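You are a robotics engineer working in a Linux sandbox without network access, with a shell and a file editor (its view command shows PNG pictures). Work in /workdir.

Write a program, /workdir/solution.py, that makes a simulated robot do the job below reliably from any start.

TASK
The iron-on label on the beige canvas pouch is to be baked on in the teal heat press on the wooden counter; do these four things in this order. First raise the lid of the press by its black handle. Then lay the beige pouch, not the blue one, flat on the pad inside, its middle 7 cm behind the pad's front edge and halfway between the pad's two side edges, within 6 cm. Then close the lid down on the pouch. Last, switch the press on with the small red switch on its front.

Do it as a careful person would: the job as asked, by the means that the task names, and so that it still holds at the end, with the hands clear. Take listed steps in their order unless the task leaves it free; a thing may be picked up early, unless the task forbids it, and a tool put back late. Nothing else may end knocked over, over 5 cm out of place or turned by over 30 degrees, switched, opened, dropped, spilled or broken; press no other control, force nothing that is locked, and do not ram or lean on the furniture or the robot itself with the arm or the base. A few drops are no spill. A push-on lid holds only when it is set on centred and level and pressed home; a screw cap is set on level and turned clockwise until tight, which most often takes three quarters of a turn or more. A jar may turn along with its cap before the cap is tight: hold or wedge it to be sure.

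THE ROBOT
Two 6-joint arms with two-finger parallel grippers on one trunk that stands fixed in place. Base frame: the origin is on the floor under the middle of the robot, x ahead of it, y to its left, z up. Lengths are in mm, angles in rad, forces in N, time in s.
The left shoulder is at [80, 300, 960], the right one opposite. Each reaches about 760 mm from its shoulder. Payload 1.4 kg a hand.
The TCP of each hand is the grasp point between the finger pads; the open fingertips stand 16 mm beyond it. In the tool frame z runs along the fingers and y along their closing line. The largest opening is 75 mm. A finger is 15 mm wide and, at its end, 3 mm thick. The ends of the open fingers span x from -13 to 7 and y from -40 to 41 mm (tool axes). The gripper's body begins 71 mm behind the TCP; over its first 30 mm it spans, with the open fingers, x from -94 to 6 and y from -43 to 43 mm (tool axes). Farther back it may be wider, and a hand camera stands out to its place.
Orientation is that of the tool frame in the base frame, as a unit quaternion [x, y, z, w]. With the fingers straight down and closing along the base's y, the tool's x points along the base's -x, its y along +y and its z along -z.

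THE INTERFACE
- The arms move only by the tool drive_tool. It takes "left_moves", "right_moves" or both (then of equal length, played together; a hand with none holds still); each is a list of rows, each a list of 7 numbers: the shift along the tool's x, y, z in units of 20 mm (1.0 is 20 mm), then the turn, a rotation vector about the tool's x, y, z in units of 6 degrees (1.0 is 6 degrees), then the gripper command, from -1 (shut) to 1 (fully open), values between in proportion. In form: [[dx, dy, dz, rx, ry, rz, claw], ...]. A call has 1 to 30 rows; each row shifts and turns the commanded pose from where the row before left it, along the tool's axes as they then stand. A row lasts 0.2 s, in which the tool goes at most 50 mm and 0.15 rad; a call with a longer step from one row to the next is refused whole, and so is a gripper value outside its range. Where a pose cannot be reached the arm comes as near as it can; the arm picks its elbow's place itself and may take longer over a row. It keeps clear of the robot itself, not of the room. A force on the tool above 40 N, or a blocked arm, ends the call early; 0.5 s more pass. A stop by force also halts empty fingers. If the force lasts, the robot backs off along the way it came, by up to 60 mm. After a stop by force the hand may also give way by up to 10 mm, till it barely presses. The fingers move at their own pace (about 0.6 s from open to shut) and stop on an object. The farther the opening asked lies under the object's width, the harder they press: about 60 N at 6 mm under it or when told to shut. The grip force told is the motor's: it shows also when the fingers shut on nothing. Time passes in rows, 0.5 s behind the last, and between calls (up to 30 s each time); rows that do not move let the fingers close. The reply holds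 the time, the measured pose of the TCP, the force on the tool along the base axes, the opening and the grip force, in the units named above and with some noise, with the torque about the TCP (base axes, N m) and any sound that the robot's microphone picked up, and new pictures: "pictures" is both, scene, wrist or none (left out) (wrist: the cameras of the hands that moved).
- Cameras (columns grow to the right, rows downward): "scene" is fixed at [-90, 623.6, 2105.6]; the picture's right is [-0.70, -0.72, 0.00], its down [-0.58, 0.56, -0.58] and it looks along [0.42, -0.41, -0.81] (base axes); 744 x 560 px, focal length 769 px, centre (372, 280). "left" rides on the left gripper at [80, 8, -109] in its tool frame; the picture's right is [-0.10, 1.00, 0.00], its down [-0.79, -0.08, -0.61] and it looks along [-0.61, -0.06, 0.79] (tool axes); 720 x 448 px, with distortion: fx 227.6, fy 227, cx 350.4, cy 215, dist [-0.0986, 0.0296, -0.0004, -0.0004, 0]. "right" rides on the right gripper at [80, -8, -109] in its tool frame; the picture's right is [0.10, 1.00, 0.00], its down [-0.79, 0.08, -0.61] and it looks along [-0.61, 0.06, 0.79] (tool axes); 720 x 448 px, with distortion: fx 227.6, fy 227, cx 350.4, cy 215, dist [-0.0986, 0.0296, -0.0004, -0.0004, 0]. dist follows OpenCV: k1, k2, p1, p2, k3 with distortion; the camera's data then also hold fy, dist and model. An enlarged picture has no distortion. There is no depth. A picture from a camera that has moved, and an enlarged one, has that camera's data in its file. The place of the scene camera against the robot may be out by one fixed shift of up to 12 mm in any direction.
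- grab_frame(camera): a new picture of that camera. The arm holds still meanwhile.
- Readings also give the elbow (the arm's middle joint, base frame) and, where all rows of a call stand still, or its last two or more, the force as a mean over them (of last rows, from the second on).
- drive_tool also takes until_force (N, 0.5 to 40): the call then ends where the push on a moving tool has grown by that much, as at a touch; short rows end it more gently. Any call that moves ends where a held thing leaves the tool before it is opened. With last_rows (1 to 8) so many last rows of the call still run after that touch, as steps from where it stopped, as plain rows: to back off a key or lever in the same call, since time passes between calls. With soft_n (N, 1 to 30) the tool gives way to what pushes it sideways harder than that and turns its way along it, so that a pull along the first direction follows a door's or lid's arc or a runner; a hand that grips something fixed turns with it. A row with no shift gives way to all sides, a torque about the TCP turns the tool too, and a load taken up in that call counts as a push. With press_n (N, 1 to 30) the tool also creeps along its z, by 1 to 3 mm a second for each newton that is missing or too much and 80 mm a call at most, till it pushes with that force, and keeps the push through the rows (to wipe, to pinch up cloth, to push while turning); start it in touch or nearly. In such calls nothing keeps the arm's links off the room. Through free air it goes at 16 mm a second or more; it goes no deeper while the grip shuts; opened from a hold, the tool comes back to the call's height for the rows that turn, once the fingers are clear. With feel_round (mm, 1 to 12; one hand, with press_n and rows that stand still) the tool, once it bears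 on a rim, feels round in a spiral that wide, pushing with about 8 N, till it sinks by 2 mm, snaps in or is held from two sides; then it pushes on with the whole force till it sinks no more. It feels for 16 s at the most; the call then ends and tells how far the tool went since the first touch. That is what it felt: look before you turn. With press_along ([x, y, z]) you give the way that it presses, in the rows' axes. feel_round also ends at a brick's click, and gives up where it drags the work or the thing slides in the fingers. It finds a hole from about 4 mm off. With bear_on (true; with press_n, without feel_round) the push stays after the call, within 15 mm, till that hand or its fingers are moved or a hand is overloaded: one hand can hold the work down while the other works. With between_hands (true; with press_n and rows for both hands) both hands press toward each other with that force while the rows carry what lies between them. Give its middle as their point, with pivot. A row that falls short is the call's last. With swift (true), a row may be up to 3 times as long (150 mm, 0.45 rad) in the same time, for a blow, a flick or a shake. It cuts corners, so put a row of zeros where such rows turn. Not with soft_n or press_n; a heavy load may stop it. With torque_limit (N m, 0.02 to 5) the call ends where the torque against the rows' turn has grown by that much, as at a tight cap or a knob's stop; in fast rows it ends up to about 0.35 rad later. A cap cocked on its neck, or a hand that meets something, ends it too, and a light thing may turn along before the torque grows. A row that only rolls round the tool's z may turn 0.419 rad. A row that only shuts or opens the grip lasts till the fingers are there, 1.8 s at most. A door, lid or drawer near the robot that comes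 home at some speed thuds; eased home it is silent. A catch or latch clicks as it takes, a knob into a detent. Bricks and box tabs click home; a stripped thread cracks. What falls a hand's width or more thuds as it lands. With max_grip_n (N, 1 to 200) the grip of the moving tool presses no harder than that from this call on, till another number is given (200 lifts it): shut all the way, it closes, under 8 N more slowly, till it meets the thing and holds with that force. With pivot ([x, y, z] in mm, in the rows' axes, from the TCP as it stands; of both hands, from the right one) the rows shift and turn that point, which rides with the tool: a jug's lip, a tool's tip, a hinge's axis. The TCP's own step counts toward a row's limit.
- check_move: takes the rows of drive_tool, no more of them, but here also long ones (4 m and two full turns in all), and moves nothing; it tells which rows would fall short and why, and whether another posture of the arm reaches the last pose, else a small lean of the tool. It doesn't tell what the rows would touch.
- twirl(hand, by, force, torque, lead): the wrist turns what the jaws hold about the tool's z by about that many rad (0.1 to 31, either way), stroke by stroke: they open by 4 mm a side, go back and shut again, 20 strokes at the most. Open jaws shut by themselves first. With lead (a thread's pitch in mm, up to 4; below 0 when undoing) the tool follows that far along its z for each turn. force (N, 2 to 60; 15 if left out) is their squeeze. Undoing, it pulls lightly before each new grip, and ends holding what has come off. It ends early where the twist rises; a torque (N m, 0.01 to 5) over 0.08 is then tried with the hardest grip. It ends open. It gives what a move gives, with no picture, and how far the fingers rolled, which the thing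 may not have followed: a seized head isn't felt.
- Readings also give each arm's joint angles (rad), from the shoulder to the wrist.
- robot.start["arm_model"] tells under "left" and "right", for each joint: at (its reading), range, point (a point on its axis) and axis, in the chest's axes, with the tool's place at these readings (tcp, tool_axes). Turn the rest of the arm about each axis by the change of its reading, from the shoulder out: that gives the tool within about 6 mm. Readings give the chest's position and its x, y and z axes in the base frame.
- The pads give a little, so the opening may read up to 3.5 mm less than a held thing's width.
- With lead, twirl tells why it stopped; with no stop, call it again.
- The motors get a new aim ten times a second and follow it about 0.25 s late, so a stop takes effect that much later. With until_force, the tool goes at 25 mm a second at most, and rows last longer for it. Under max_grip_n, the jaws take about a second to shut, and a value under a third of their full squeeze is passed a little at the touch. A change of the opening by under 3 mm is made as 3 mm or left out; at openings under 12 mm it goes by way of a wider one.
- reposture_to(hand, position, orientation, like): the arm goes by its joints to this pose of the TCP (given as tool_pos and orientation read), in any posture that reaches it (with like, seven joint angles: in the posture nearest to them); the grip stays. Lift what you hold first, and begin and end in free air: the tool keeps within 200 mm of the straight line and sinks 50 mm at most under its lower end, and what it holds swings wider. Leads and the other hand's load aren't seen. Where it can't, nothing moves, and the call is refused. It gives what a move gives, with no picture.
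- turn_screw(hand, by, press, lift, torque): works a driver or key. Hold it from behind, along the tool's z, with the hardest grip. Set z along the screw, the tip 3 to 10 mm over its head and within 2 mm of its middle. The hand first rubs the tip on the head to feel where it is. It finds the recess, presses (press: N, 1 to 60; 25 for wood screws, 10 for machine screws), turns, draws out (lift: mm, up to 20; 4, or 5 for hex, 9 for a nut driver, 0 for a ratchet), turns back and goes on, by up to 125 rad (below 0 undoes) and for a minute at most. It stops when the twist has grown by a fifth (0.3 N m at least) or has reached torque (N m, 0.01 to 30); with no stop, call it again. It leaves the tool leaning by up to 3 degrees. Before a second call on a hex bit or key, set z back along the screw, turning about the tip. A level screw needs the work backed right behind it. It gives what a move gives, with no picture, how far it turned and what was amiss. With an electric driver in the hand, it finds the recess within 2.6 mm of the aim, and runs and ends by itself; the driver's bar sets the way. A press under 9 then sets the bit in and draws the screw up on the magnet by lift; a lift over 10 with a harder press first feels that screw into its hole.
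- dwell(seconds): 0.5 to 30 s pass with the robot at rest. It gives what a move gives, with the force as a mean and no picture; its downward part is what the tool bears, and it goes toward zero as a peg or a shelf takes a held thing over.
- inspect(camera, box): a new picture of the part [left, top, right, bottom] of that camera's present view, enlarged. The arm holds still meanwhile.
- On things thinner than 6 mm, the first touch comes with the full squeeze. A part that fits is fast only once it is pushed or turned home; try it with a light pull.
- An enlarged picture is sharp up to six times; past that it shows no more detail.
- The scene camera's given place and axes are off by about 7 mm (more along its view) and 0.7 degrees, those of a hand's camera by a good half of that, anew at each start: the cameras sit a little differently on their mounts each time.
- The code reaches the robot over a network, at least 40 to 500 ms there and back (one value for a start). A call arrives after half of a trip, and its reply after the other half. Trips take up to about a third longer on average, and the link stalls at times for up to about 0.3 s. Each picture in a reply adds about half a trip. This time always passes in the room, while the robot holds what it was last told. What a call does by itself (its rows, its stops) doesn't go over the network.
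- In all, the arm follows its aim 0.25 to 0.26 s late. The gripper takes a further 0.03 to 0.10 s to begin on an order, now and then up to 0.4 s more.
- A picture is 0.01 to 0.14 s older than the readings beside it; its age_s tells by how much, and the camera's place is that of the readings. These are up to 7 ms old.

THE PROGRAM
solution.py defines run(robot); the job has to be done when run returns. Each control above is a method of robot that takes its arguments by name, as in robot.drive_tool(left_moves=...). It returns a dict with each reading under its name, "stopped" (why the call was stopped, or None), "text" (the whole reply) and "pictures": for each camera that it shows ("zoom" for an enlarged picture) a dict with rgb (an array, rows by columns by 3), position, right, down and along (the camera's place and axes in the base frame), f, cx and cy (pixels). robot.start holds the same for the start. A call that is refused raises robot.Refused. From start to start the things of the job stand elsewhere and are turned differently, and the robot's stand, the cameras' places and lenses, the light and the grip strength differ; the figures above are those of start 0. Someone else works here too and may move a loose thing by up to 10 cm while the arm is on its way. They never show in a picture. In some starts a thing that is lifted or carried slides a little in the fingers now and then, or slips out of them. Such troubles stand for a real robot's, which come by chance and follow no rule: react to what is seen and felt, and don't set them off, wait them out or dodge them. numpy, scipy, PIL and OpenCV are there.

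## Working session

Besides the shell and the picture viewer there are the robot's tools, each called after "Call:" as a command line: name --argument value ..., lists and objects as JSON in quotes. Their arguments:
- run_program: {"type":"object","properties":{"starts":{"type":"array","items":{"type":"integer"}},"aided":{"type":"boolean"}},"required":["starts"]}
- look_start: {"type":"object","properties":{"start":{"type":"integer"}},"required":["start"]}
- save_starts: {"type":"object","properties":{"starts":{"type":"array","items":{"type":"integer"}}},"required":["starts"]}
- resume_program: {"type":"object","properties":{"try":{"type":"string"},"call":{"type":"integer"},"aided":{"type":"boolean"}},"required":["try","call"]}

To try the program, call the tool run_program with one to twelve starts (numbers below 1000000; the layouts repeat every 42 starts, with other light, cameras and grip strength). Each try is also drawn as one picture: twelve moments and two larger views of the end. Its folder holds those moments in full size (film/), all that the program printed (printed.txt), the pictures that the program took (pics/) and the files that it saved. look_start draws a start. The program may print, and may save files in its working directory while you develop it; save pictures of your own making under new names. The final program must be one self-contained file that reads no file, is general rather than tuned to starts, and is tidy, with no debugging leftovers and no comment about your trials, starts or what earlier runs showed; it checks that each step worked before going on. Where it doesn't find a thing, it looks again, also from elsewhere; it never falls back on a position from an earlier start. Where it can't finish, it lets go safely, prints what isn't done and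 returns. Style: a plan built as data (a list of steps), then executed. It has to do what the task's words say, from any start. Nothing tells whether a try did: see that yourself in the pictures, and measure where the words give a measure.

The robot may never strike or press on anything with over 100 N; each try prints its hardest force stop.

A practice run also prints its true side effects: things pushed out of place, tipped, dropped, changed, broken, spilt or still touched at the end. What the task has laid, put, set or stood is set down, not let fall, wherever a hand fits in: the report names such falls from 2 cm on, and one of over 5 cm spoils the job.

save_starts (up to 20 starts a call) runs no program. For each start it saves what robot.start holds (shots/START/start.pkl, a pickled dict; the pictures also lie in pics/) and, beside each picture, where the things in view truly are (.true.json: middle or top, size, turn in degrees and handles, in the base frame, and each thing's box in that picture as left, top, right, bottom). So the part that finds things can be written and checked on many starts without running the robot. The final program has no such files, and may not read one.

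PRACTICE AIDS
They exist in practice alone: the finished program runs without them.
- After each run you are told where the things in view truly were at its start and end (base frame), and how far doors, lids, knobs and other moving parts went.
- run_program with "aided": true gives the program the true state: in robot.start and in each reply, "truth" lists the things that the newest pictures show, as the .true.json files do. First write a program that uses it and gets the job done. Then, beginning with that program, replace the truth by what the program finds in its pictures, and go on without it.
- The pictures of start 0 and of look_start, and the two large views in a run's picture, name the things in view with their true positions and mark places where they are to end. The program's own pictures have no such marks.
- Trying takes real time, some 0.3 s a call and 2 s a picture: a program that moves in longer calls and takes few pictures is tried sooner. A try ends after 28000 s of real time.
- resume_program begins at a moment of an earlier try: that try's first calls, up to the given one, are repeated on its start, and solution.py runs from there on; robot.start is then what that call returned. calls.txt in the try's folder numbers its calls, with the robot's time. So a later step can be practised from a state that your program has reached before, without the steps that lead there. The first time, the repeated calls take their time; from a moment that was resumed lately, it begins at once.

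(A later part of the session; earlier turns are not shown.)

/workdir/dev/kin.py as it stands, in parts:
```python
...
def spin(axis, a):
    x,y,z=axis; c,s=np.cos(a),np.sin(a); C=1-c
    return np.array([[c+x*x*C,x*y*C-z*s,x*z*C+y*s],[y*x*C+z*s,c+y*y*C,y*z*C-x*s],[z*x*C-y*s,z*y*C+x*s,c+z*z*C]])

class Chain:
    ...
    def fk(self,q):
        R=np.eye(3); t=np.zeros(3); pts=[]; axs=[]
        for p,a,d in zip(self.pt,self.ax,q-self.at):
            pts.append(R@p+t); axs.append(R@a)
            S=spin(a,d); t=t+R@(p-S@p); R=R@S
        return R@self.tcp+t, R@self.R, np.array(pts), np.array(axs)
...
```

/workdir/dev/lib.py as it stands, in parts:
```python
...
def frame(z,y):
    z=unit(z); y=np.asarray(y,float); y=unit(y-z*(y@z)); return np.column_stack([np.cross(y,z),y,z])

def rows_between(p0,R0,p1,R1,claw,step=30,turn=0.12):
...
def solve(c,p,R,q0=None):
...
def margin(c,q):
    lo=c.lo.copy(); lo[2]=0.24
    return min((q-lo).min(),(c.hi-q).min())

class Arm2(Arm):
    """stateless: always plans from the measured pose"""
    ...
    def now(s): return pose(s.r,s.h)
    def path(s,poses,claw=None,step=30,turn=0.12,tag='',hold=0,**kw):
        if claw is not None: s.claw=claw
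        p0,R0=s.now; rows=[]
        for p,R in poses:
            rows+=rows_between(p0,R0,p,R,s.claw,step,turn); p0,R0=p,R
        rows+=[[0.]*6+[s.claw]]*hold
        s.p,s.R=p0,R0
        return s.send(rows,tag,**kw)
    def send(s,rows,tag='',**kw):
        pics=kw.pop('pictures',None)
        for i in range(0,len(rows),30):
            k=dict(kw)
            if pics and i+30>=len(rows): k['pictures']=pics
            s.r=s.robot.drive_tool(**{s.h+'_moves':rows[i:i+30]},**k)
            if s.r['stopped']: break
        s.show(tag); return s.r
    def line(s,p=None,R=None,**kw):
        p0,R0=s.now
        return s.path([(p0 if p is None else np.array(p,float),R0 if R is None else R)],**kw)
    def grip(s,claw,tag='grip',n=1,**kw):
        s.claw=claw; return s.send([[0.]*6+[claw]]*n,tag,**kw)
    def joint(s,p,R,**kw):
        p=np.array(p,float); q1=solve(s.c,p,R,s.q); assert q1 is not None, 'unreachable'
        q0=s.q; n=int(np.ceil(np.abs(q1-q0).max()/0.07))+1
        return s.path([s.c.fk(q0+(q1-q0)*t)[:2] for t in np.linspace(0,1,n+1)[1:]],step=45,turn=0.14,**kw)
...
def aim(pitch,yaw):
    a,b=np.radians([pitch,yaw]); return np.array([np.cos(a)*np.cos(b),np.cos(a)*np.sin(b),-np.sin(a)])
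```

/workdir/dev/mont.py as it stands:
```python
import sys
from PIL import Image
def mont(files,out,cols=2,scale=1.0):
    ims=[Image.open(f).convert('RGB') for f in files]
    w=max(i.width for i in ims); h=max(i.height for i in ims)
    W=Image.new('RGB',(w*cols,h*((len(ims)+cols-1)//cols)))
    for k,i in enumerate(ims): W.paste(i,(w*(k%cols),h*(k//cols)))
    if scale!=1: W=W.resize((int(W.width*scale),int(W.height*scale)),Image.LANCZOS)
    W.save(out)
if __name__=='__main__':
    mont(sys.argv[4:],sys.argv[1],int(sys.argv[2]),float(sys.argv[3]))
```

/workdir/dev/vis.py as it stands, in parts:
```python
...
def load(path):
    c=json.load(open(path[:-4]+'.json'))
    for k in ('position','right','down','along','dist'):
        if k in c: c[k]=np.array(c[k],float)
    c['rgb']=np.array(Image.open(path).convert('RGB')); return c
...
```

View /workdir/pics/a.png

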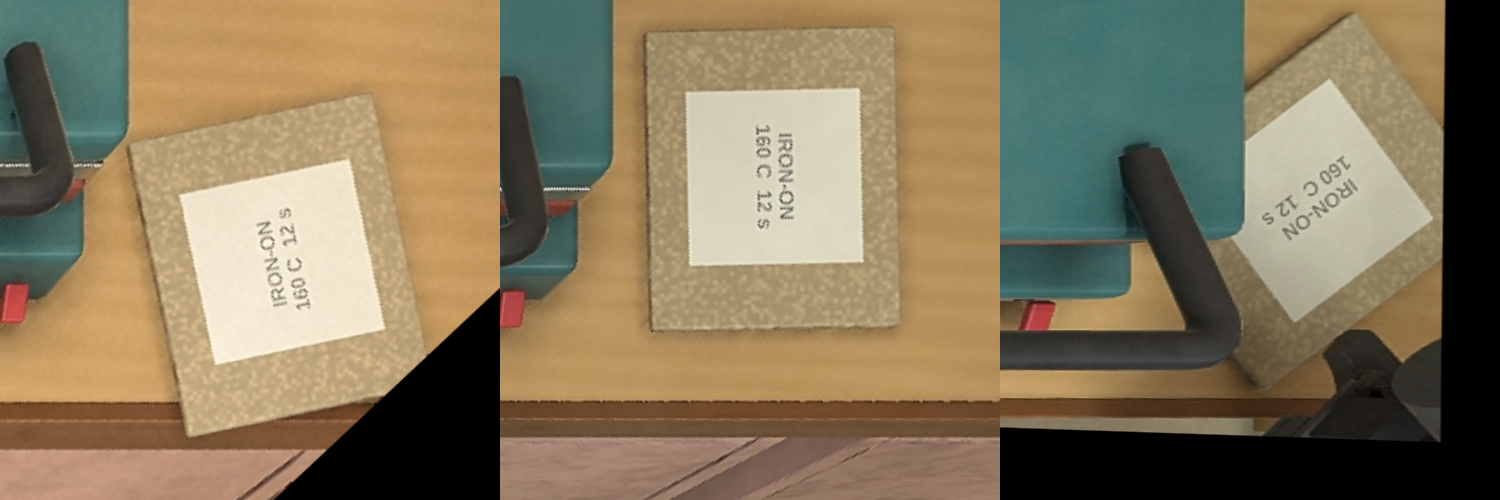

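```bash
cd /workdir; cat > solution.py <<'E'
import sys; sys.path.insert(0,'/workdir/dev')
from lib import *
def run(robot):
    S0=pickle.load(open('/workdir/shots/0/start.pkl','rb'))
    L=Arm2(robot,'left',S0); Rr=Arm2(robot,'right',S0)
    Rr.joint([300,-420,1100],frame(aim(30,-20),[0.34,0.94,0]),tag='park')
    def pouch(): return {t['name']:t for t in L.r['truth']}['canvas pouch']
    z=aim(55,-30); R=frame(z,np.cross([0,0,1],z))
    c=np.array([573,-89,856.])
    L.claw=-1
    L.joint(c+[-70,30,130],R,tag='view',pictures='both',claw=-1)
    L.line(c-16*z+[0,0,25],R,tag='above',pictures='both')
    for k in range(4):
        L.send(rows_between(np.zeros(3),R,np.array([0,0,-10.]),R,-1,step=5),tag='down')
    L.send(rows_between(np.zeros(3),R,np.array([-30,0,0.]),R,-1,step=8),tag='drag',pictures='scene')
    L.send(rows_between(np.zeros(3),R,np.array([-30,0,0.]),R,-1,step=8),tag='drag',pictures='both')
    L.send(rows_between(np.zeros(3),R,np.array([0,0,90.]),R,-1,step=15),tag='lift',pictures='both')
    t=pouch(); c=np.array(t['centre']); a=np.radians(t['yaw']); e=np.array([np.cos(a),np.sin(a),0])
    z=aim(0,-15); G=c-z*(90/np.cos(np.radians(27))-12)
    R=frame(z,[0,0,1])
    L.joint(G-z*60+[0,0,100],R,tag='view2',claw=0.3,pictures='both')
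    L.line(G-z*60,R,tag='pre',pictures='both')
    L.line(G,R,tag='in',step=15)
    L.line(G,R,tag='in',step=15,pictures='both')
    L.grip(-1,max_grip_n=200,pictures='both')
    L.line(G+[0,0,30],R,tag='lift',step=10,pictures='both')
    L.line(G+[60,0,105],R,tag='lift',step=20,pictures='both')
    R2=frame(aim(0,-10),[0,0,1]); G2=np.array([556,210,928.])
    L.line(G2+[0,0,30],R2,tag='over',step=25,pictures='both')
    L.line(G2,R2,tag='down',step=8,pictures='both')
    L.line(G2,R2,tag='down',step=8,pictures='both')
    L.grip(-0.5,pictures='both')
    L.line(G2-R2[:,2]*60,R2,tag='out',step=10,pictures='both')
E
```

```text
(no output)
```

Call:
resume_program --try "005_start0" --call 20 --aided true

```text
start 0: the program ran to its end; ended at 96 s after 23 calls; force stops 1, the hardest at 44 N; side effects: none; picture: runs/007_start0/film.png
truly, at the start (base frame, mm): heat press lid middle [706.0, 200.0, 957.0], turned to -0.0 degrees (shut 0.0, open 55.0); canvas pouch middle [573.0, -89.0, 853.0], turned 12.0 degrees; heat press power switch middle [539.0, 80.0, 874.0], turned to -0.0 degrees (shut 0.0, open 40.0); heat press heat dial middle [540.0, 150.0, 882.0], turned to 0.0 degrees (shut 0.0, open 180.0); tumble dryer start button middle [504.0, 465.0, 760.0], slid to -0.0 (shut 0.0, open 2.0); creased cotton square middle [680.0, -460.0, 865.0], its own corners [[552.0, -335.0, 867.0], [551.0, -583.0, 864.0], [809.0, -582.0, 865.0], [810.0, -335.0, 864.0]], 99% lying open; wool pressing mat middle [680.0, -460.0, 856.0], turned -90.0 degrees; tumble dryer power button middle [504.0, 570.0, 760.0], slid to -0.0 (shut 0.0, open 2.0); mug middle [650.0, 520.0, 897.0], turned -90.0 degrees
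truly, at the end (base frame, mm): heat press lid middle [754.0, 200.0, 1114.0], turned to 47.2 degrees (shut 0.0, open 55.0); canvas pouch middle [669.0, 179.0, 928.0], turned 12.0 degrees; heat press pad top [700.0, 200.0, 925.0], turned -90.0 degrees; heat press power switch middle [539.0, 80.0, 874.0], turned to -0.0 degrees (shut 0.0, open 40.0); heat press heat dial middle [540.0, 150.0, 882.0], turned to 0.0 degrees (shut 0.0, open 180.0); heat press middle [755.0, 200.0, 910.0], turned -90.0 degrees; tumble dryer start button middle [504.0, 465.0, 760.0], slid to -0.0 (shut 0.0, open 2.0); mug middle [650.0, 520.0, 897.0], turned -90.0 degrees; pressing bench top left drawer middle [743.0, 70.0, 650.0], slid to 0.0 (shut 0.0, open 353.0); tumble dryer power button middle [504.0, 570.0, 760.0], slid to -0.0 (shut 0.0, open 2.0); kettle switch middle [803.0, 533.0, 888.0], turned to 0.0 degrees (shut 0.0, open 14.0); creased cotton square middle [680.0, -460.0, 865.0], its own corners [[552.0, -335.0, 867.0], [551.0, -583.0, 864.0], [809.0, -582.0, 865.0], [810.0, -335.0, 864.0]], 99% lying open; wool pressing mat middle [680.0, -460.0, 856.0], turned -90.0 degrees
truly, parts that move: heat press lid turns from 0 (shut) to 55 (open) degrees: -0 at the start, -0 to 47.3 on the way, 47.2 at the end; heat press power switch turns from 0 (shut) to 40 (open) degrees: -0 at the start, -0 to -0 on the way, -0 at the end; heat press heat dial turns from 0 (shut) to 180 (open) degrees: 0 at the start, 0 to 0 on the way, 0 at the end; tumble dryer start button slides from 0 (shut) to 2 (open) mm: -0 at the start, -0 to -0 on the way, -0 at the end; tumble dryer power button slides from 0 (shut) to 2 (open) mm: -0 at the start, -0 to -0 on the way, -0 at the end; pressing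 bench top left drawer slides from 0 (shut) to 353 (open) mm: 0 at the start, 0 to 0 on the way, 0 at the end; kettle switch turns from 0 (shut) to 14 (open) degrees: 0 at the start, 0 to 0 on the way, 0 at the end
he readings are from after the stop); the commanded pose is now the measured one']
grip l t=84.0 p [462.8 -60.9 859.6] err [-24.2   5.1   6.6] rot [-1.  -1.8  4.5] F [-1.7, 1.9, -0.2] T [-0.03, 0.03, 0.11] w 3.5 59.8 q [ 1.02  1.11  1.82 -1.41  2.4  -1.6 ] None  lid 47.3 sw -0.0 pouch [574.0, -91.0, 857.0] yaw 11.0 tilt 2
    ['stops so far: 2, the hardest at 44 N']
lift l t=85.5 p [487.5 -66.4 870.9] err [  0.5  -0.4 -12.1] rot [ 1.8  0.7 -0.2] F [-0.1, -0.8, -3.4] T [-0.05, -0.06, 0.01] w 3.5 60.1 q [ 0.96  1.03  1.83 -1.27  2.26 -1.58] None  lid 47.3 sw -0.0 pouch [596.0, -105.0, 860.0] yaw 7.0 tilt 5
    ['stops so far: 2, the hardest at 44 N']
lift l t=87.4 p [546.5 -65.  950.6] err [-0.5  1.  -7.4] rot [ 1.1  1.  -0.3] F [-0.4, -0.2, -4.2] T [0.01, 0.0, 0.03] w 3.5 59.8 q [ 0.86  0.88  1.69 -0.97  2.16 -1.57] None  lid 47.3 sw -0.0 pouch [937.0, -170.0, 853.0] yaw -180.0 tilt 0
    ['stops so far: 2, the hardest at 44 N']
over l t=90.6 p [558.9 208.5 952.3] err [ 2.9 -1.5 -5.7] rot [-1.   0.9 -0.1] F [3.7, -1.1, -3.7] T [0.09, 0.16, 0.06] w 3.5 59.8 q [ 0.31  0.56  2.37 -1.35  1.71 -1.55] None  lid 47.3 sw -0.0 pouch [671.0, 179.0, 942.0] yaw 12.0 tilt 3
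    ['stops so far: 2, the hardest at 44 N']
down l t=92.4 p [556.4 208.8 938.1] err [ 0.4 -1.2 10.1] rot [-1.  -0.8 -0.1] F [1.4, 0.5, 3.7] T [-0.02, 0.17, 0.0] w 3.5 60.4 q [ 0.31  0.65  2.38 -1.47  1.71 -1.56] None  lid 47.3 sw -0.0 pouch [669.0, 179.0, 932.0] yaw 12.0 tilt 1
    ['stops so far: 2, the hardest at 44 N']
down l t=93.5 p [555.8 209.9 933.9] err [-0.2 -0.1  5.9] rot [-0.7 -1.7 -0.1] F [0.1, -0.9, 0.1] T [-0.11, -0.01, 0.04] w 3.5 59.6 q [ 0.31  0.68  2.38 -1.51  1.71 -1.57] None  lid 47.3 sw -0.0 pouch [669.0, 179.0, 929.0] yaw 12.0 tilt 1
    ['stops so far: 2, the hardest at 44 N']
grip l t=94.7 p [555.9 210.2 933.5] err [-0.1  0.2  5.5] rot [-0.8 -1.5 -0.1] F [-0.3, 0.6, 2.8] T [-0.02, 0.09, 0.06] w 18.5 0.0 q [ 0.31  0.68  2.38 -1.51  1.71 -1.57] None  lid 47.2 sw -0.0 pouch [669.0, 179.0, 928.0] yaw 12.0 tilt 0
    ['stops so far: 2, the hardest at 44 N']
out l t=96.0 p [541.1 213.7 927.9] err [44.2 -6.7 -0.1] rot [ 0.2  0.1 -0.2] F [1.3, -1.1, -3.1] T [-0.06, -0.02, 0.02] w 18.5 0.0 q [ 0.31  0.65  2.44 -1.52  1.71 -1.57] None  lid 47.2 sw -0.0 pouch [669.0, 179.0, 928.0] yaw 12.0 tilt 0
    ['left hand out of reach, approached as far as the arm can: row 3 (row 3: joint 4 at its end (1 is at the shoulder); short by 10.0 mm and 0.0 rad)', 'stops so far: 2, the hardest at 44 N']
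```

```bash
cd /workdir; head -19 runs/007_start0/printed.txt | cut -c1-300;  ls runs/007_start0/pics | grep png | tr '\n' ' '
```

```text
park r t=55.2 p [ 300.5 -418.6 1100.2] err [0.5 1.4 0.2] rot [0.3 0.3 0. ] F [0.9, -3.3, 4.2] T [0.08, 0.07, 0.05] w 74.9 0.0 q [-0.55 -0.69  2.11  0.69  1.4  -0.1 ] None  lid 47.3 sw -0.0 pouch [573.0, -89.0, 853.0] yaw 12.0 tilt 0
    ['stops so far: 1']
view l t=60.1 p [503.5 -56.2 995. ] err [0.5 2.8 9. ] rot [-0.4 -0.9  0.4] F [4.0, -3.5, 2.8] T [0.05, 0.06, 0.08] w 0.0 0.1 q [0.7  0.94 0.47 1.11 1.68 0.14] None  lid 47.3 sw -0.0 pouch [573.0, -89.0, 853.0] yaw 12.0 tilt 0
    ['stops so far: 1']
above l t=61.2 p [518.9 -65.9 960.4] err [-46.2  18.5  66.3] rot [ 0.1 -0.7  0.3] F [-5.0, 3.9, -1.8] T [-0.02, -0.05, 0.04] w 0.0 0.1 q [0.69 1.06 0.37 1.1  1.68 0.14] None  lid 47.3 sw -0.0 pouch [937.0, -170.0, 853.0] yaw -180.0 tilt 0
    ["left hand out of reach, approached as far as the arm can: row 2 (row 2: the arm can't take that pose from this posture; short by 12.0 mm and 0.0 rad)", 'stops so far: 1']
down l t=62.3 p [518.8 -65.6 940.6] err [-46.3  18.8  46.5] rot [0.8 0.3 0.3] F [8.1, -6.5, 2.0] T [0.08, 0.1, 0.04] w 0.0 0.0 q [0.69 1.03 0.51 1.01 1.68 0.14] None  lid 47.3 sw -0.0 pouch [937.0, -170.0, 853.0] yaw -180.0 tilt 0
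    ['stops so far: 1']
down l t=63.3 p [518.1 -65.2 929.3] err [-47.   19.2  35.2] rot [0.9 0.4 0.2] F [-1.2, 0.2, -1.1] T [0.01, 0.0, 0.09] w 0.0 0.0 q [0.69 1.   0.61 0.94 1.68 0.14] None  lid 47.3 sw -0.0 pouch [937.0, -170.0, 853.0] yaw -180.0 tilt 0
    ['stops so far: 1']
down l t=64.3 p [517.9 -64.9 919.6] err [-47.2  19.5  25.5] rot [0.9 0.5 0.3] F [6.9, -6.6, 2.1] T [0.08, 0.02, 0.06] w 0.0 0.0 q [0.69 0.98 0.69 0.88 1.68 0.14] None  lid 47.3 sw -0.0 pouch [937.0, -170.0, 853.0] yaw -180.0 tilt 0
    ['stops so far: 1']
down l t=65.3 p [517.7 -64.7 911.2] err [-47.4  19.7  17.1] rot [0.8 0.2 0.3] F [11.1, -10.6, 2.7] T [0.09, 0.06, 0.05] w 0.0 0.0 q [0.69 0.96 0.76 0.83 1.68 0.14] None  lid 47.3 sw -0.0 pouch [937.0, -170.0, 853.0] yaw -180.0 tilt 0
    ['stops so far: 1']
drag l t=66.7 p [491.  -62.6 911.7] err [-74.1  21.8  17.6] rot [ 0.8  0.3 -0.3] F [7.8, -6.9, 0.9] T [0.03, 0.09, -0.06] w 0.0 0.0 q [0.72 0.82 1.   0.73 1.69 0.15] None  lid 47.3 sw -0.0 pouch [573.0, -89.0, 853.0] yaw 12.0 tilt 0
    ['stops so far: 1']
drag l t=68.2 p [460.6 -62.1 912.1] err [-104.5   22.3   18. ] rot [ 0.8  0.4 -0.4] F [5.3, -4.5, 0.6] T [0.03, 0.09, -0.08] w 0.0 0.1 q [0.76 0.71 1.19 0.65 1.71 0.19] None  lid 47.3 sw -0.0 pouch [573.0, -89.0, 853.0] yaw 12.0 tilt 0
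    ['stops so far: 1']
lift l t=70.2 p [ 460.5  -63.5 1012.9] err [-104.6   20.9  118.8] rot [-0.4 -0.9 -0.3] F [-6.7, 8.4, -4.3] T [-0.09, -0.07, -0.07] w 0.0 0.1 q [0.76 0.74 0.75 1.03 1.71 0.19] None  lid 47.3 sw -0.0 pouch [573.0, -89.0, 853.0] yaw 12.0 tilt 0
029_zoom.png 031_left.png 031_scene.png 032_left.png 032_scene.png 037_scene.png 038_left.png 038_scene.png 039_left.png 039_scene.png 042_left.png 042_scene.png 043_left.png 043_scene.png 045_left.png 045_scene.png 046_left.png 046_scene.png 047_left.png 047_scene.png 048_left.png 048_scene.png 049_left.png 049_scene.png 050_left.png 050_scene.png 051_left.png 051_scene.png 052_left.png 052_scene.png 053_left.png 053_scene.png 
```

```bash
cd /workdir/dev; cat > reach.py <<'E'
from lib import *
s=pickle.load(open('../shots/0/start.pkl','rb'))
C={h:Chain(s,h) for h in ('left','right')}
LAY={'A150':([550,150,850],0),'A200':([550,200,850],0),'A300':([550,300,850],0),'B':([565.3,-212.1,850],-45)}
def mg(c,q):
    lo=c.lo.copy(); lo[2]=0.45
    return min((q-lo).min(),(c.hi-q).min())
def test(h,lay,poses):
    O,yaw=LAY[lay]; A=spin([0,0,1],np.radians(yaw)); c=C[h]; q=None; m=9
    for p,R in poses:
        q=solve(c,O+A@p,A@R,q)
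        if q is None: return -1
        m=min(m,mg(c,q))
    return m
def side(pitch,yaw,flip):
    z=aim(pitch,yaw); return frame(z,[0,0,flip])
def upright(pitch,yaw):
    z=aim(pitch,yaw); return frame(z,np.cross([0,0,1],z))
def table(name,f,pitches,yaws,flips=(1,-1)):
    print('==',name)
    for lay in LAY:
        for h in C:
            for fl in flips:
                res=[(test(h,lay,f(p,y,fl)),p,y) for p in pitches for y in yaws]
                res=[r for r in res if r[0]>0.03]; res.sort(reverse=True)
                if res: print(lay,h,fl,len(res),' '.join('p%d,y%d:%.2f'%(p,y,m) for m,p,y in res[:7]))
if __name__=='__main__':
    Y=range(-45,61,15)
    table('drag far',lambda p,y,f:[(np.array([u,-300,w])-16*aim(p,y),side(p,y,f)) for u,w in ((110,50),(110,-10),(-40,-10),(-40,80))],(35,45,60),Y)
    table('pinch',lambda p,y,f:[(np.array([-95,-300,w])-d*aim(p,y),side(p,y,f)) for d,w in ((45,90),(45,3),(0,3))],(0,),Y)
    table('place',lambda p,y,f:[(np.array([8,0,w])-d*aim(p,y),side(p,y,f)) for d,w in ((0,110),(0,75),(45,78))],(0,),Y)
    table('switch',lambda p,y,f:[(np.array([-18,-120,w])-d*aim(p,y),upright(p,y)) for d,w in ((70,24),(0,20),(0,50))],(10,20,30),(-30,-15,0,15,30),(1,))
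E
time python3 reach.py
```

```text
== drag far
A150 right 1 11 p35,y30:0.74 p45,y30:0.74 p35,y45:0.71 p45,y15:0.52 p35,y15:0.52 p45,y45:0.39 p60,y15:0.29
A150 right -1 13 p45,y0:0.77 p35,y-15:0.76 p35,y0:0.73 p45,y15:0.54 p35,y15:0.53 p45,y-15:0.45 p35,y30:0.33
A200 left 1 2 p35,y-45:0.38 p35,y-30:0.21
A200 left -1 2 p35,y-30:0.33 p35,y-15:0.17
A200 right 1 11 p35,y45:0.70 p45,y30:0.67 p35,y30:0.65 p35,y15:0.43 p45,y15:0.42 p45,y45:0.36 p35,y0:0.20
A200 right -1 11 p35,y0:0.79 p45,y15:0.60 p35,y15:0.59 p45,y0:0.57 p35,y-15:0.51 p35,y30:0.39 p45,y30:0.37
A300 left 1 7 p35,y-15:0.67 p45,y-30:0.49 p35,y-30:0.49 p35,y-45:0.29 p35,y0:0.29 p45,y-15:0.26 p45,y-45:0.26
A300 left -1 6 p35,y-45:0.54 p35,y-30:0.50 p45,y-30:0.43 p35,y-15:0.29 p45,y-15:0.25 p35,y0:0.03
A300 right 1 6 p35,y45:0.54 p35,y30:0.50 p45,y30:0.43 p35,y15:0.29 p45,y15:0.25 p35,y0:0.03
A300 right -1 8 p35,y15:0.67 p45,y30:0.49 p35,y30:0.49 p35,y0:0.29 p35,y45:0.29 p45,y15:0.27 p45,y45:0.26
B right 1 12 p60,y60:0.60 p60,y45:0.48 p45,y60:0.45 p60,y30:0.38 p35,y60:0.36 p60,y15:0.32 p45,y45:0.26
B right -1 18 p45,y-30:0.69 p60,y-15:0.65 p60,y-30:0.60 p35,y-30:0.58 p60,y0:0.52 p45,y-15:0.52 p60,y-45:0.45
== pinch
A150 left 1 4 p0,y0:0.32 p0,y-15:0.30 p0,y-30:0.13 p0,y15:0.06
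A150 left -1 3 p0,y0:0.20 p0,y15:0.07 p0,y-15:0.06
A200 left 1 3 p0,y0:0.33 p0,y-15:0.14 p0,y15:0.09
A200 left -1 2 p0,y15:0.11 p0,y0:0.04
A200 right -1 1 p0,y-30:0.04
A300 left 1 1 p0,y15:0.17
A300 right -1 1 p0,y-15:0.17
B left 1 4 p0,y-15:0.41 p0,y0:0.38 p0,y-30:0.33 p0,y-45:0.33
B left -1 6 p0,y-45:0.49 p0,y15:0.47 p0,y-30:0.36 p0,y0:0.36 p0,y-15:0.32 p0,y30:0.29
== place
A150 left 1 4 p0,y30:0.29 p0,y15:0.21 p0,y0:0.07 p0,y45:0.03
A150 left -1 4 p0,y-45:0.17 p0,y30:0.13 p0,y45:0.05 p0,y-30:0.05
A150 right 1 6 p0,y60:0.49 p0,y0:0.49 p0,y15:0.43 p0,y45:0.42 p0,y30:0.39 p0,y-15:0.25
A150 right -1 5 p0,y15:0.49 p0,y30:0.48 p0,y45:0.40 p0,y60:0.40 p0,y0:0.26
A200 left 1 3 p0,y30:0.27 p0,y15:0.12 p0,y45:0.11
A200 left -1 4 p0,y-45:0.19 p0,y45:0.15 p0,y-30:0.05 p0,y30:0.05
A200 right 1 6 p0,y60:0.49 p0,y45:0.49 p0,y30:0.49 p0,y15:0.49 p0,y0:0.49 p0,y-15:0.21
A200 right -1 4 p0,y30:0.49 p0,y45:0.49 p0,y60:0.49 p0,y15:0.24
A300 left 1 4 p0,y45:0.29 p0,y30:0.13 p0,y-45:0.05 p0,y60:0.04
A300 left -1 4 p0,y-45:0.29 p0,y-30:0.13 p0,y60:0.06 p0,y45:0.05
B left 1 5 p0,y0:0.49 p0,y-15:0.49 p0,y-30:0.49 p0,y-45:0.41 p0,y15:0.40
B left -1 5 p0,y0:0.49 p0,y15:0.49 p0,y30:0.49 p0,y-15:0.42 p0,y45:0.39
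B right 1 2 p0,y0:0.19 p0,y15:0.06
B right -1 3 p0,y15:0.28 p0,y0:0.16 p0,y30:0.13
== switch
A150 left 1 15 p30,y-15:0.95 p30,y0:0.90 p30,y-30:0.90 p20,y0:0.80 p20,y-15:0.76 p20,y-30:0.70 p30,y15:0.66
A150 right 1 15 p30,y15:1.11 p30,y30:1.05 p20,y15:0.94 p20,y30:0.85 p30,y0:0.83 p20,y0:0.71 p10,y0:0.63
A200 left 1 15 p30,y0:0.94 p30,y-15:0.82 p30,y-30:0.80 p20,y0:0.76 p30,y15:0.72 p20,y-15:0.63 p20,y-30:0.61
A200 right 1 12 p30,y30:1.07 p30,y15:0.98 p20,y15:0.96 p20,y30:0.92 p30,y0:0.78 p20,y0:0.66 p10,y15:0.62
A300 left 1 15 p30,y15:0.85 p30,y-30:0.72 p30,y0:0.71 p20,y15:0.67 p30,y-15:0.66 p30,y30:0.64 p20,y-30:0.53
A300 right 1 8 p10,y15:0.78 p20,y30:0.78 p10,y30:0.72 p20,y15:0.61 p30,y30:0.51 p10,y0:0.47 p30,y15:0.26
B left 1 9 p10,y-15:0.69 p10,y0:0.67 p10,y-30:0.58 p10,y15:0.51 p20,y-15:0.47 p20,y0:0.44 p20,y-30:0.33
B right 1 12 p30,y15:0.61 p30,y0:0.56 p30,y-15:0.49 p30,y30:0.44 p20,y15:0.44 p20,y0:0.38 p20,y-15:0.32
real	0m25.586s
user	0m25.476s
sys	0m0.091s
```

```bash
cd /workdir/dev; cat >> kin.py <<'E'

def angle_about(axis,a,b):
    return np.arctan2(axis@np.cross(a,b),a@b-(a@axis)*(b@axis))
def exact(c,p,R):
    r,a=c.pt,c.ax
    W0=r[5]+a[5]*((r[4]-r[5])@a[5]); G=R@c.R.T; W=p+G@(W0-c.tcp)
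    t1=angle_about(a[0],W0-r[0],W-r[0]); B=spin(a[0],-t1); W=r[0]+B@(W-r[0]); z=B@G@a[5]
    n=a[1]; side=np.cross(a[4],a[5])@n
    t5=(np.arcsin(np.clip(z@n,-1,1))-np.arcsin(a[5]@n))*np.sign(side)
    tilt=angle_about(n,spin(a[4],t5)@a[5],z)
    P=W-spin(n,tilt)@(W0-r[3])-r[1]; up,fo=r[2]-r[1],r[3]-r[2]
    cosb=(P@P-up@up-fo@fo)/(2*np.linalg.norm(up)*np.linalg.norm(fo))
    if abs(cosb)>1: return None
    t3=np.arccos(cosb)-angle_about(n,up,fo)
    t2=angle_about(n,up+spin(n,t3)@fo,P)
    rest=(spin(n,tilt)@spin(a[4],t5)).T@B@G
    t6=angle_about(a[5],a[4],rest@a[4])
    q=c.at+[t1,t2,t3,tilt-t2-t3,t5,t6]; mid=(c.lo+c.hi)/2
    return (q-mid+np.pi)%(2*np.pi)-np.pi+mid
E
cat > t3.py <<'E'
from lib import *
import time
for st in (0,8):
  s=pickle.load(open(f'../shots/{st}/start.pkl','rb'))
  for h in ('left','right'):
    c=Chain(s,h); E=[]; t=time.time()
    for i in range(300):
        q=np.array([np.random.uniform(-1,1),np.random.uniform(0,1),np.random.uniform(.6,2.2),np.random.uniform(-1.5,.5),np.random.uniform(.3,2.8),np.random.uniform(-2,2)])
        p,R=c.fk(q)[:2]; E.append(np.abs(exact(c,p,R)-q).max())
    print(np.median(E),np.max(E),(time.time()-t)/300)
E
python3 t3.py
cat >> lib.py <<'E'
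def solve(c,p,R,q0=None):
    q=exact(c,np.array(p,float),R)
    return q if q is not None and margin(c,q)>0 else None
def side(pitch,yaw,flip):
    return frame(aim(pitch,yaw),[0,0,flip])
def nudge(A,d,step=8,**kw):
    R=A.now[1]; return A.send(rows_between(np.zeros(3),R,np.array(d,float),R,A.claw,step=step),**kw)
E
cd ..; cat > solution.py <<'E'
import sys; sys.path.insert(0,'/workdir/dev')
from lib import *
def run(robot):
    S0=robot.start
    L=Arm2(robot,'left',S0); Rr=Arm2(robot,'right',S0)
    R=side(40,20,1); z=R[:,2]; c=np.array([573,-89,856.])
    Rr.line(Rr.now[0]+[-40,0,120])
    Rr.joint(c+[-70,-30,110],R,tag='view',pictures='both',claw=-1)
    Rr.line(c-16*z+[0,0,25],R,tag='above',pictures='both')
    for k in range(4): nudge(Rr,[0,0,-10],5,tag='down')
    nudge(Rr,[-30,0,0],tag='drag',pictures='scene')
    nudge(Rr,[-30,0,0],tag='drag',pictures='both')
    nudge(Rr,[0,0,90],15,tag='lift',pictures='both')
    R=side(20,10,1); z=R[:,2]; y=R[:,1]
    def tcp(tip): return np.array(tip)-16*z+32*y
    Rr.line(tcp([470,-20,950]),R,claw=0.7)
    Rr.line(tcp([480,70,875]),R,tag='pre',pictures='both')
    robot.inspect(camera='right',box=[230,70,470,220])
    Rr.line(tcp([505,76,856]),R,tag='low',step=8,pictures='both')
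    robot.inspect(camera='right',box=[230,110,470,260])
    nudge(Rr,[0,0,-8],4,tag='touch')
    nudge(Rr,[42,4,0],6,tag='in',pictures='both')
    robot.inspect(camera='right',box=[230,110,470,260])
    for k in range(6): nudge(Rr,[0,0,10],5,tag='up',pictures='right' and 'wrist')
    nudge(Rr,[-60,0,0],tag='out',pictures='both')
    robot.inspect(camera='right',box=[230,70,470,220])
E
```

```text
0.00021586960052549786 0.0011023877477094324 0.00025157769521077475
0.0002911264638765232 0.0012814529684133102 0.0002508433659871419
1.627919232716213e-05 0.00011417920130130099 0.0002528230349222819
5.1359223581015634e-05 0.0002550552038174114 0.0002523446083068848
```

Call:
run_program --starts '[0]' --aided true

```text
start 0: the program ran to its end; ended at 35 s after 26 calls; force stops 0; side effects: none; picture: runs/008_start0/film.png
truly, at the start (base frame, mm): heat press lid middle [706.0, 200.0, 957.0], turned to -0.0 degrees (shut 0.0, open 55.0); canvas pouch middle [573.0, -89.0, 853.0], turned 12.0 degrees; heat press power switch middle [539.0, 80.0, 874.0], turned to -0.0 degrees (shut 0.0, open 40.0); heat press heat dial middle [540.0, 150.0, 882.0], turned to 0.0 degrees (shut 0.0, open 180.0); tumble dryer start button middle [504.0, 465.0, 760.0], slid to -0.0 (shut 0.0, open 2.0); creased cotton square middle [680.0, -460.0, 865.0], its own corners [[552.0, -335.0, 867.0], [551.0, -583.0, 864.0], [809.0, -582.0, 865.0], [810.0, -335.0, 864.0]], 99% lying open; wool pressing mat middle [680.0, -460.0, 856.0], turned -90.0 degrees; tumble dryer power button middle [504.0, 570.0, 760.0], slid to -0.0 (shut 0.0, open 2.0); mug middle [650.0, 520.0, 897.0], turned -90.0 degrees
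truly, at the end (base frame, mm): heat press lid middle [706.0, 200.0, 957.0], turned to -0.0 degrees (shut 0.0, open 55.0); canvas pouch middle [519.0, -90.0, 853.0], turned 11.0 degrees; heat press power switch middle [539.0, 80.0, 882.0], turned to 40.0 degrees (shut 0.0, open 40.0); heat press heat dial middle [540.0, 150.0, 882.0], turned to 0.0 degrees (shut 0.0, open 180.0); tumble dryer start button middle [504.0, 465.0, 760.0], slid to -0.0 (shut 0.0, open 2.0); heat press middle [755.0, 200.0, 910.0], turned -90.0 degrees; pressing bench top left drawer middle [743.0, 70.0, 650.0], slid to 0.0 (shut 0.0, open 353.0); tumble dryer power button middle [504.0, 570.0, 760.0], slid to -0.0 (shut 0.0, open 2.0); mug middle [650.0, 520.0, 897.0], turned -90.0 degrees
truly, parts that move: heat press lid turns from 0 (shut) to 55 (open) degrees: -0 at the start, -0 to -0 on the way, -0 at the end; heat press power switch turns from 0 (shut) to 40 (open) degrees: -0 at the start, -0 to 40 on the way, 40 at the end; heat press heat dial turns from 0 (shut) to 180 (open) degrees: 0 at the start, 0 to 0 on the way, 0 at the end; tumble dryer start button slides from 0 (shut) to 2 (open) mm: -0 at the start, -0 to -0 on the way, -0 at the end; tumble dryer power button slides from 0 (shut) to 2 (open) mm: -0 at the start, -0 to -0 on the way, -0 at the end; pressing bench top left drawer slides from 0 (shut) to 353 (open) mm: 0 at the start, 0 to 0 on the way, 0 at the end
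63.7 0.1 q [ 0.83  0.55  2.08 -0.64  2.19  1.83] None  lid -0.0 sw -0.0 pouch [519.0, -90.0, 853.0] yaw 11.0 tilt 0
low r t=22.2 p [498.1  82.1 908. ] err [-2.9  6.8 16.5] rot [ 1.7 -1.7 -0.1] F [-6.0, -3.6, 5.7] T [-0.15, 0.13, 0.01] w 63.7 0.1 q [ 0.82  0.66  1.96 -0.66  2.17  1.82] None  lid -0.0 sw -0.0 pouch [519.0, -90.0, 853.0] yaw 11.0 tilt 0
touch r t=23.5 p [499.6  83.4 907.7] err [-1.4  8.1 16.2] rot [ 2.7 -2.5 -0.1] F [-5.8, -3.1, 5.4] T [-0.13, 0.13, -0.04] w 63.7 0.1 q [ 0.82  0.68  1.96 -0.7   2.17  1.82] None  lid -0.0 sw -0.0 pouch [519.0, -90.0, 853.0] yaw 11.0 tilt 0
in r t=25.7 p [535.2  98.8 908.2] err [34.2 23.5 16.7] rot [ 3.7 -2.5  2.2] F [-9.6, -5.1, 4.8] T [-0.01, 0.12, -0.11] w 63.7 0.0 q [ 0.77  0.77  1.79 -0.65  2.09  1.8 ] None  lid -0.0 sw -0.0 pouch [519.0, -90.0, 853.0] yaw 11.0 tilt 0
up r t=27.1 p [535.6  99.7 909.1] err [34.6 24.4 17.6] rot [ 3.5 -2.3  2.3] F [-4.5, 0.3, 1.6] T [-0.04, 0.11, -0.08] w 63.7 0.1 q [ 0.77  0.77  1.78 -0.63  2.08  1.8 ] None  lid -0.0 sw -0.0 pouch [519.0, -90.0, 853.0] yaw 11.0 tilt 0
up r t=28.2 p [536.5  97.5 910. ] err [35.5 22.2 18.5] rot [ 2.6 -1.5  2.2] F [-4.6, -1.0, -2.0] T [0.09, 0.07, 0.05] w 63.7 0.1 q [ 0.77  0.76  1.77 -0.59  2.08  1.8 ] None  lid -0.0 sw -0.0 pouch [519.0, -90.0, 853.0] yaw 11.0 tilt 0
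up r t=29.3 p [537.5  93.4 910.3] err [36.5 18.1 18.8] rot [ 1.6 -0.3  1.7] F [-1.3, 0.3, -1.7] T [0.1, 0.02, 0.05] w 63.7 0.1 q [ 0.76  0.74  1.77 -0.55  2.08  1.8 ] None  lid -0.0 sw -0.0 pouch [519.0, -90.0, 853.0] yaw 11.0 tilt 0
up r t=30.3 p [538.3  88.2 910.9] err [37.3 12.9 19.4] rot [0.3 0.7 0.9] F [-1.0, 0.8, -1.8] T [0.14, -0.03, 0.01] w 63.7 0.1 q [ 0.76  0.73  1.76 -0.5   2.09  1.8 ] None  lid -0.0 sw -0.0 pouch [519.0, -90.0, 853.0] yaw 11.0 tilt 0
up r t=31.4 p [538.4  86.9 917.6] err [37.4 11.6 26.1] rot [-0.2  1.   0.7] F [2.3, 2.4, -5.2] T [0.17, -0.07, 0.05] w 63.7 0.3 q [ 0.76  0.7   1.76 -0.46  2.1   1.8 ] None  lid -0.0 sw 0.9 pouch [519.0, -90.0, 853.0] yaw 11.0 tilt 0
up r t=32.5 p [537.8  85.3 921.5] err [36.8 10.  30. ] rot [-1.   1.7  0.7] F [-0.3, -0.4, -5.7] T [0.13, -0.05, 0.02] w 63.7 0.9 q [ 0.75  0.69  1.75 -0.42  2.1   1.79] None  lid -0.0 sw 11.2 pouch [519.0, -90.0, 853.0] yaw 11.0 tilt 0
out r t=34.7 p [485.6  84.4 930.5] err [-15.4   9.1  39. ] rot [-0.9  0.7  0.1] F [4.2, 3.9, -1.3] T [-0.06, 0.07, 0.05] w 63.7 0.1 q [ 0.84  0.56  1.94 -0.48  2.19  1.83] None  lid -0.0 sw 40.0 pouch [519.0, -90.0, 853.0] yaw 11.0 tilt 0
    ['heard: click']
```

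```bash
cd /workdir; head -13 runs/008_start0/printed.txt | cut -c1-250;  cd runs/008_start0/pics; ls *.png | tr '\n' ' '; python3 /workdir/dev/mont.py /workdir/pics/a.png 3 0.9 $(ls *_right.png | sed -n '2p;5p;6p') $(ls *zoom.png | sed -n '1p;3p;4p')
```

```text
 r t=1.6 p [ 358.6 -298.9  998.1] err [-0.4 -0.2 -6.3] rot [-0.   0.8 -0. ] F [-0.6, -0.2, -3.2] T [0.0, -0.02, -0.02] w 74.9 0.1 q [ 0.01  0.28  1.43  1.44  1.57 -0.01] None  lid -0.0 sw -0.0 pouch [573.0, -89.0, 853.0] yaw 12.0 tilt 0
view r t=6.8 p [ 505.4 -121.3  970.2] err [ 2.4 -2.3  4.2] rot [-0.6 -0.2 -0.2] F [8.1, 1.0, 0.4] T [-0.14, 0.1, 0.03] w 0.0 31.0 q [0.27 0.16 2.03 0.07 1.52 1.51] None  lid -0.0 sw -0.0 pouch [937.0, -170.0, 853.0] yaw -180.0 tilt 0
above r t=8.4 p [558.7 -92.8 896.4] err [-2.8  0.4  5.1] rot [ 0.4 -0.4  0.2] F [-4.1, -1.0, 3.4] T [-0.07, 0.05, -0.02] w 0.0 30.8 q [ 0.3   0.5   1.91 -0.15  1.52  1.54] None  lid -0.0 sw -0.0 pouch [937.0, -170.0, 853.0] yaw -180.0 tilt 0
down r t=9.6 p [561.  -91.1 890.3] err [-0.5  2.1 -1. ] rot [ 0.7 -0.7  0.2] F [-3.2, -2.0, 2.2] T [-0.03, 0.11, 0.02] w 0.0 31.6 q [ 0.3   0.52  1.91 -0.18  1.52  1.54] None  lid -0.0 sw -0.0 pouch [937.0, -170.0, 853.0] yaw -180.0 tilt 0
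down r t=10.6 p [562.9 -90.4 884.7] err [ 1.4  2.8 -6.6] rot [ 0.7 -1.1  0.2] F [0.9, 0.5, 2.3] T [0.02, 0.06, 0.03] w 0.0 31.9 q [ 0.3   0.54  1.92 -0.21  1.52  1.54] None  lid -0.0 sw -0.0 pouch [937.0, -170.0, 853.0] yaw -180.0 tilt 0
down r t=11.6 p [566.5 -89.3 882.5] err [ 5.   3.9 -8.8] rot [ 1.3 -2.5  0.3] F [-0.1, -0.5, 3.2] T [-0.04, 0.09, 0.02] w 0.0 31.8 q [ 0.3   0.56  1.92 -0.26  1.52  1.54] None  lid -0.0 sw -0.0 pouch [937.0, -170.0, 853.0] yaw -180.0 tilt 0
down r t=12.6 p [571.  -87.6 881.8] err [ 9.5  5.6 -9.5] rot [ 1.9 -4.3  0.2] F [-1.3, -0.9, 4.3] T [-0.03, -0.03, 0.03] w 0.0 32.0 q [ 0.3   0.57  1.93 -0.32  1.52  1.54] None  lid -0.0 sw -0.0 pouch [937.0, -170.0, 853.0] yaw -180.0 tilt 0
drag r t=14.0 p [548.1 -87.3 882.4] err [-13.4   5.9  -8.9] rot [ 2.6 -5.6 -0.4] F [5.7, 0.6, 0.5] T [-0.01, -0.01, 0.1] w 0.0 30.6 q [ 0.32  0.51  2.06 -0.41  1.54  1.56] None  lid -0.0 sw -0.0 pouch [937.0, -170.0, 853.0] yaw -180.0 tilt 0
drag r t=15.4 p [517.3 -88.2 882.5] err [-44.2   5.   -8.8] rot [ 2.6 -5.1 -0.2] F [6.0, 1.1, 0.3] T [-0.03, 0.02, 0.09] w 0.0 31.3 q [ 0.34  0.43  2.19 -0.45  1.56  1.58] None  lid -0.0 sw -0.0 pouch [937.0, -170.0, 853.0] yaw -180.0 tilt 0
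lift r t=17.4 p [506.6 -89.7 942.9] err [-54.9   3.5  51.6] rot [ 0.6  0.4 -0. ] F [0.6, -0.9, -2.5] T [0.09, -0.1, 0.01] w 0.0 31.6 q [ 0.35  0.25  2.05 -0.03  1.56  1.58] None  lid -0.0 sw -0.0 pouch [937.0, -170.0, 853.0] yaw -180.0 tilt 0
 r t=18.9 p [467.6 -16.6 989.3] err [1.6 4.1 3.8] rot [-0.5 -0.4  0.5] F [3.5, 1.9, -1.9] T [-0.07, -0.01, 0.16] w 63.7 0.0 q [ 0.68  0.16  2.27 -0.47  2.04  1.75] None  lid -0.0 sw -0.0 pouch [519.0, -90.0, 853.0] yaw 11.0 tilt 0
pre r t=20.3 p [475.   65.8 915.1] err [-1.  -3.5  4.6] rot [ 0.4 -0.5 -0. ] F [-3.8, -6.9, 2.8] T [-0.08, 0.06, 0.09] w 63.7 0.1 q [ 0.83  0.55  2.08 -0.64  2.19  1.83] None  lid -0.0 sw -0.0 pouch [519.0, -90.0, 853.0] yaw 11.0 tilt 0
low r t=22.2 p [498.1  82.1 908. ] err [-2.9  6.8 16.5] rot [ 1.7 -1.7 -0.1] F [-6.0, -3.6, 5.7] T [-0.15, 0.13, 0.01] w 63.7 0.1 q [ 0.82  0.66  1.96 -0.66  2.17  1.82] None  lid -0.0 sw -0.0 pouch [519.0, -90.0, 853.0] yaw 11.0 tilt 0
000_left.png 000_right.png 000_scene.png 002_right.png 002_scene.png 003_right.png 003_scene.png 008_scene.png 009_right.png 009_scene.png 010_right.png 010_scene.png 012_right.png 012_scene.png 013_zoom.png 014_right.png 014_scene.png 015_zoom.png 017_right.png 017_scene.png 018_zoom.png 019_right.png 020_right.png 021_right.png 022_right.png 023_right.png 025_right.png 026_right.png 026_scene.png 027_zoom.png 
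```

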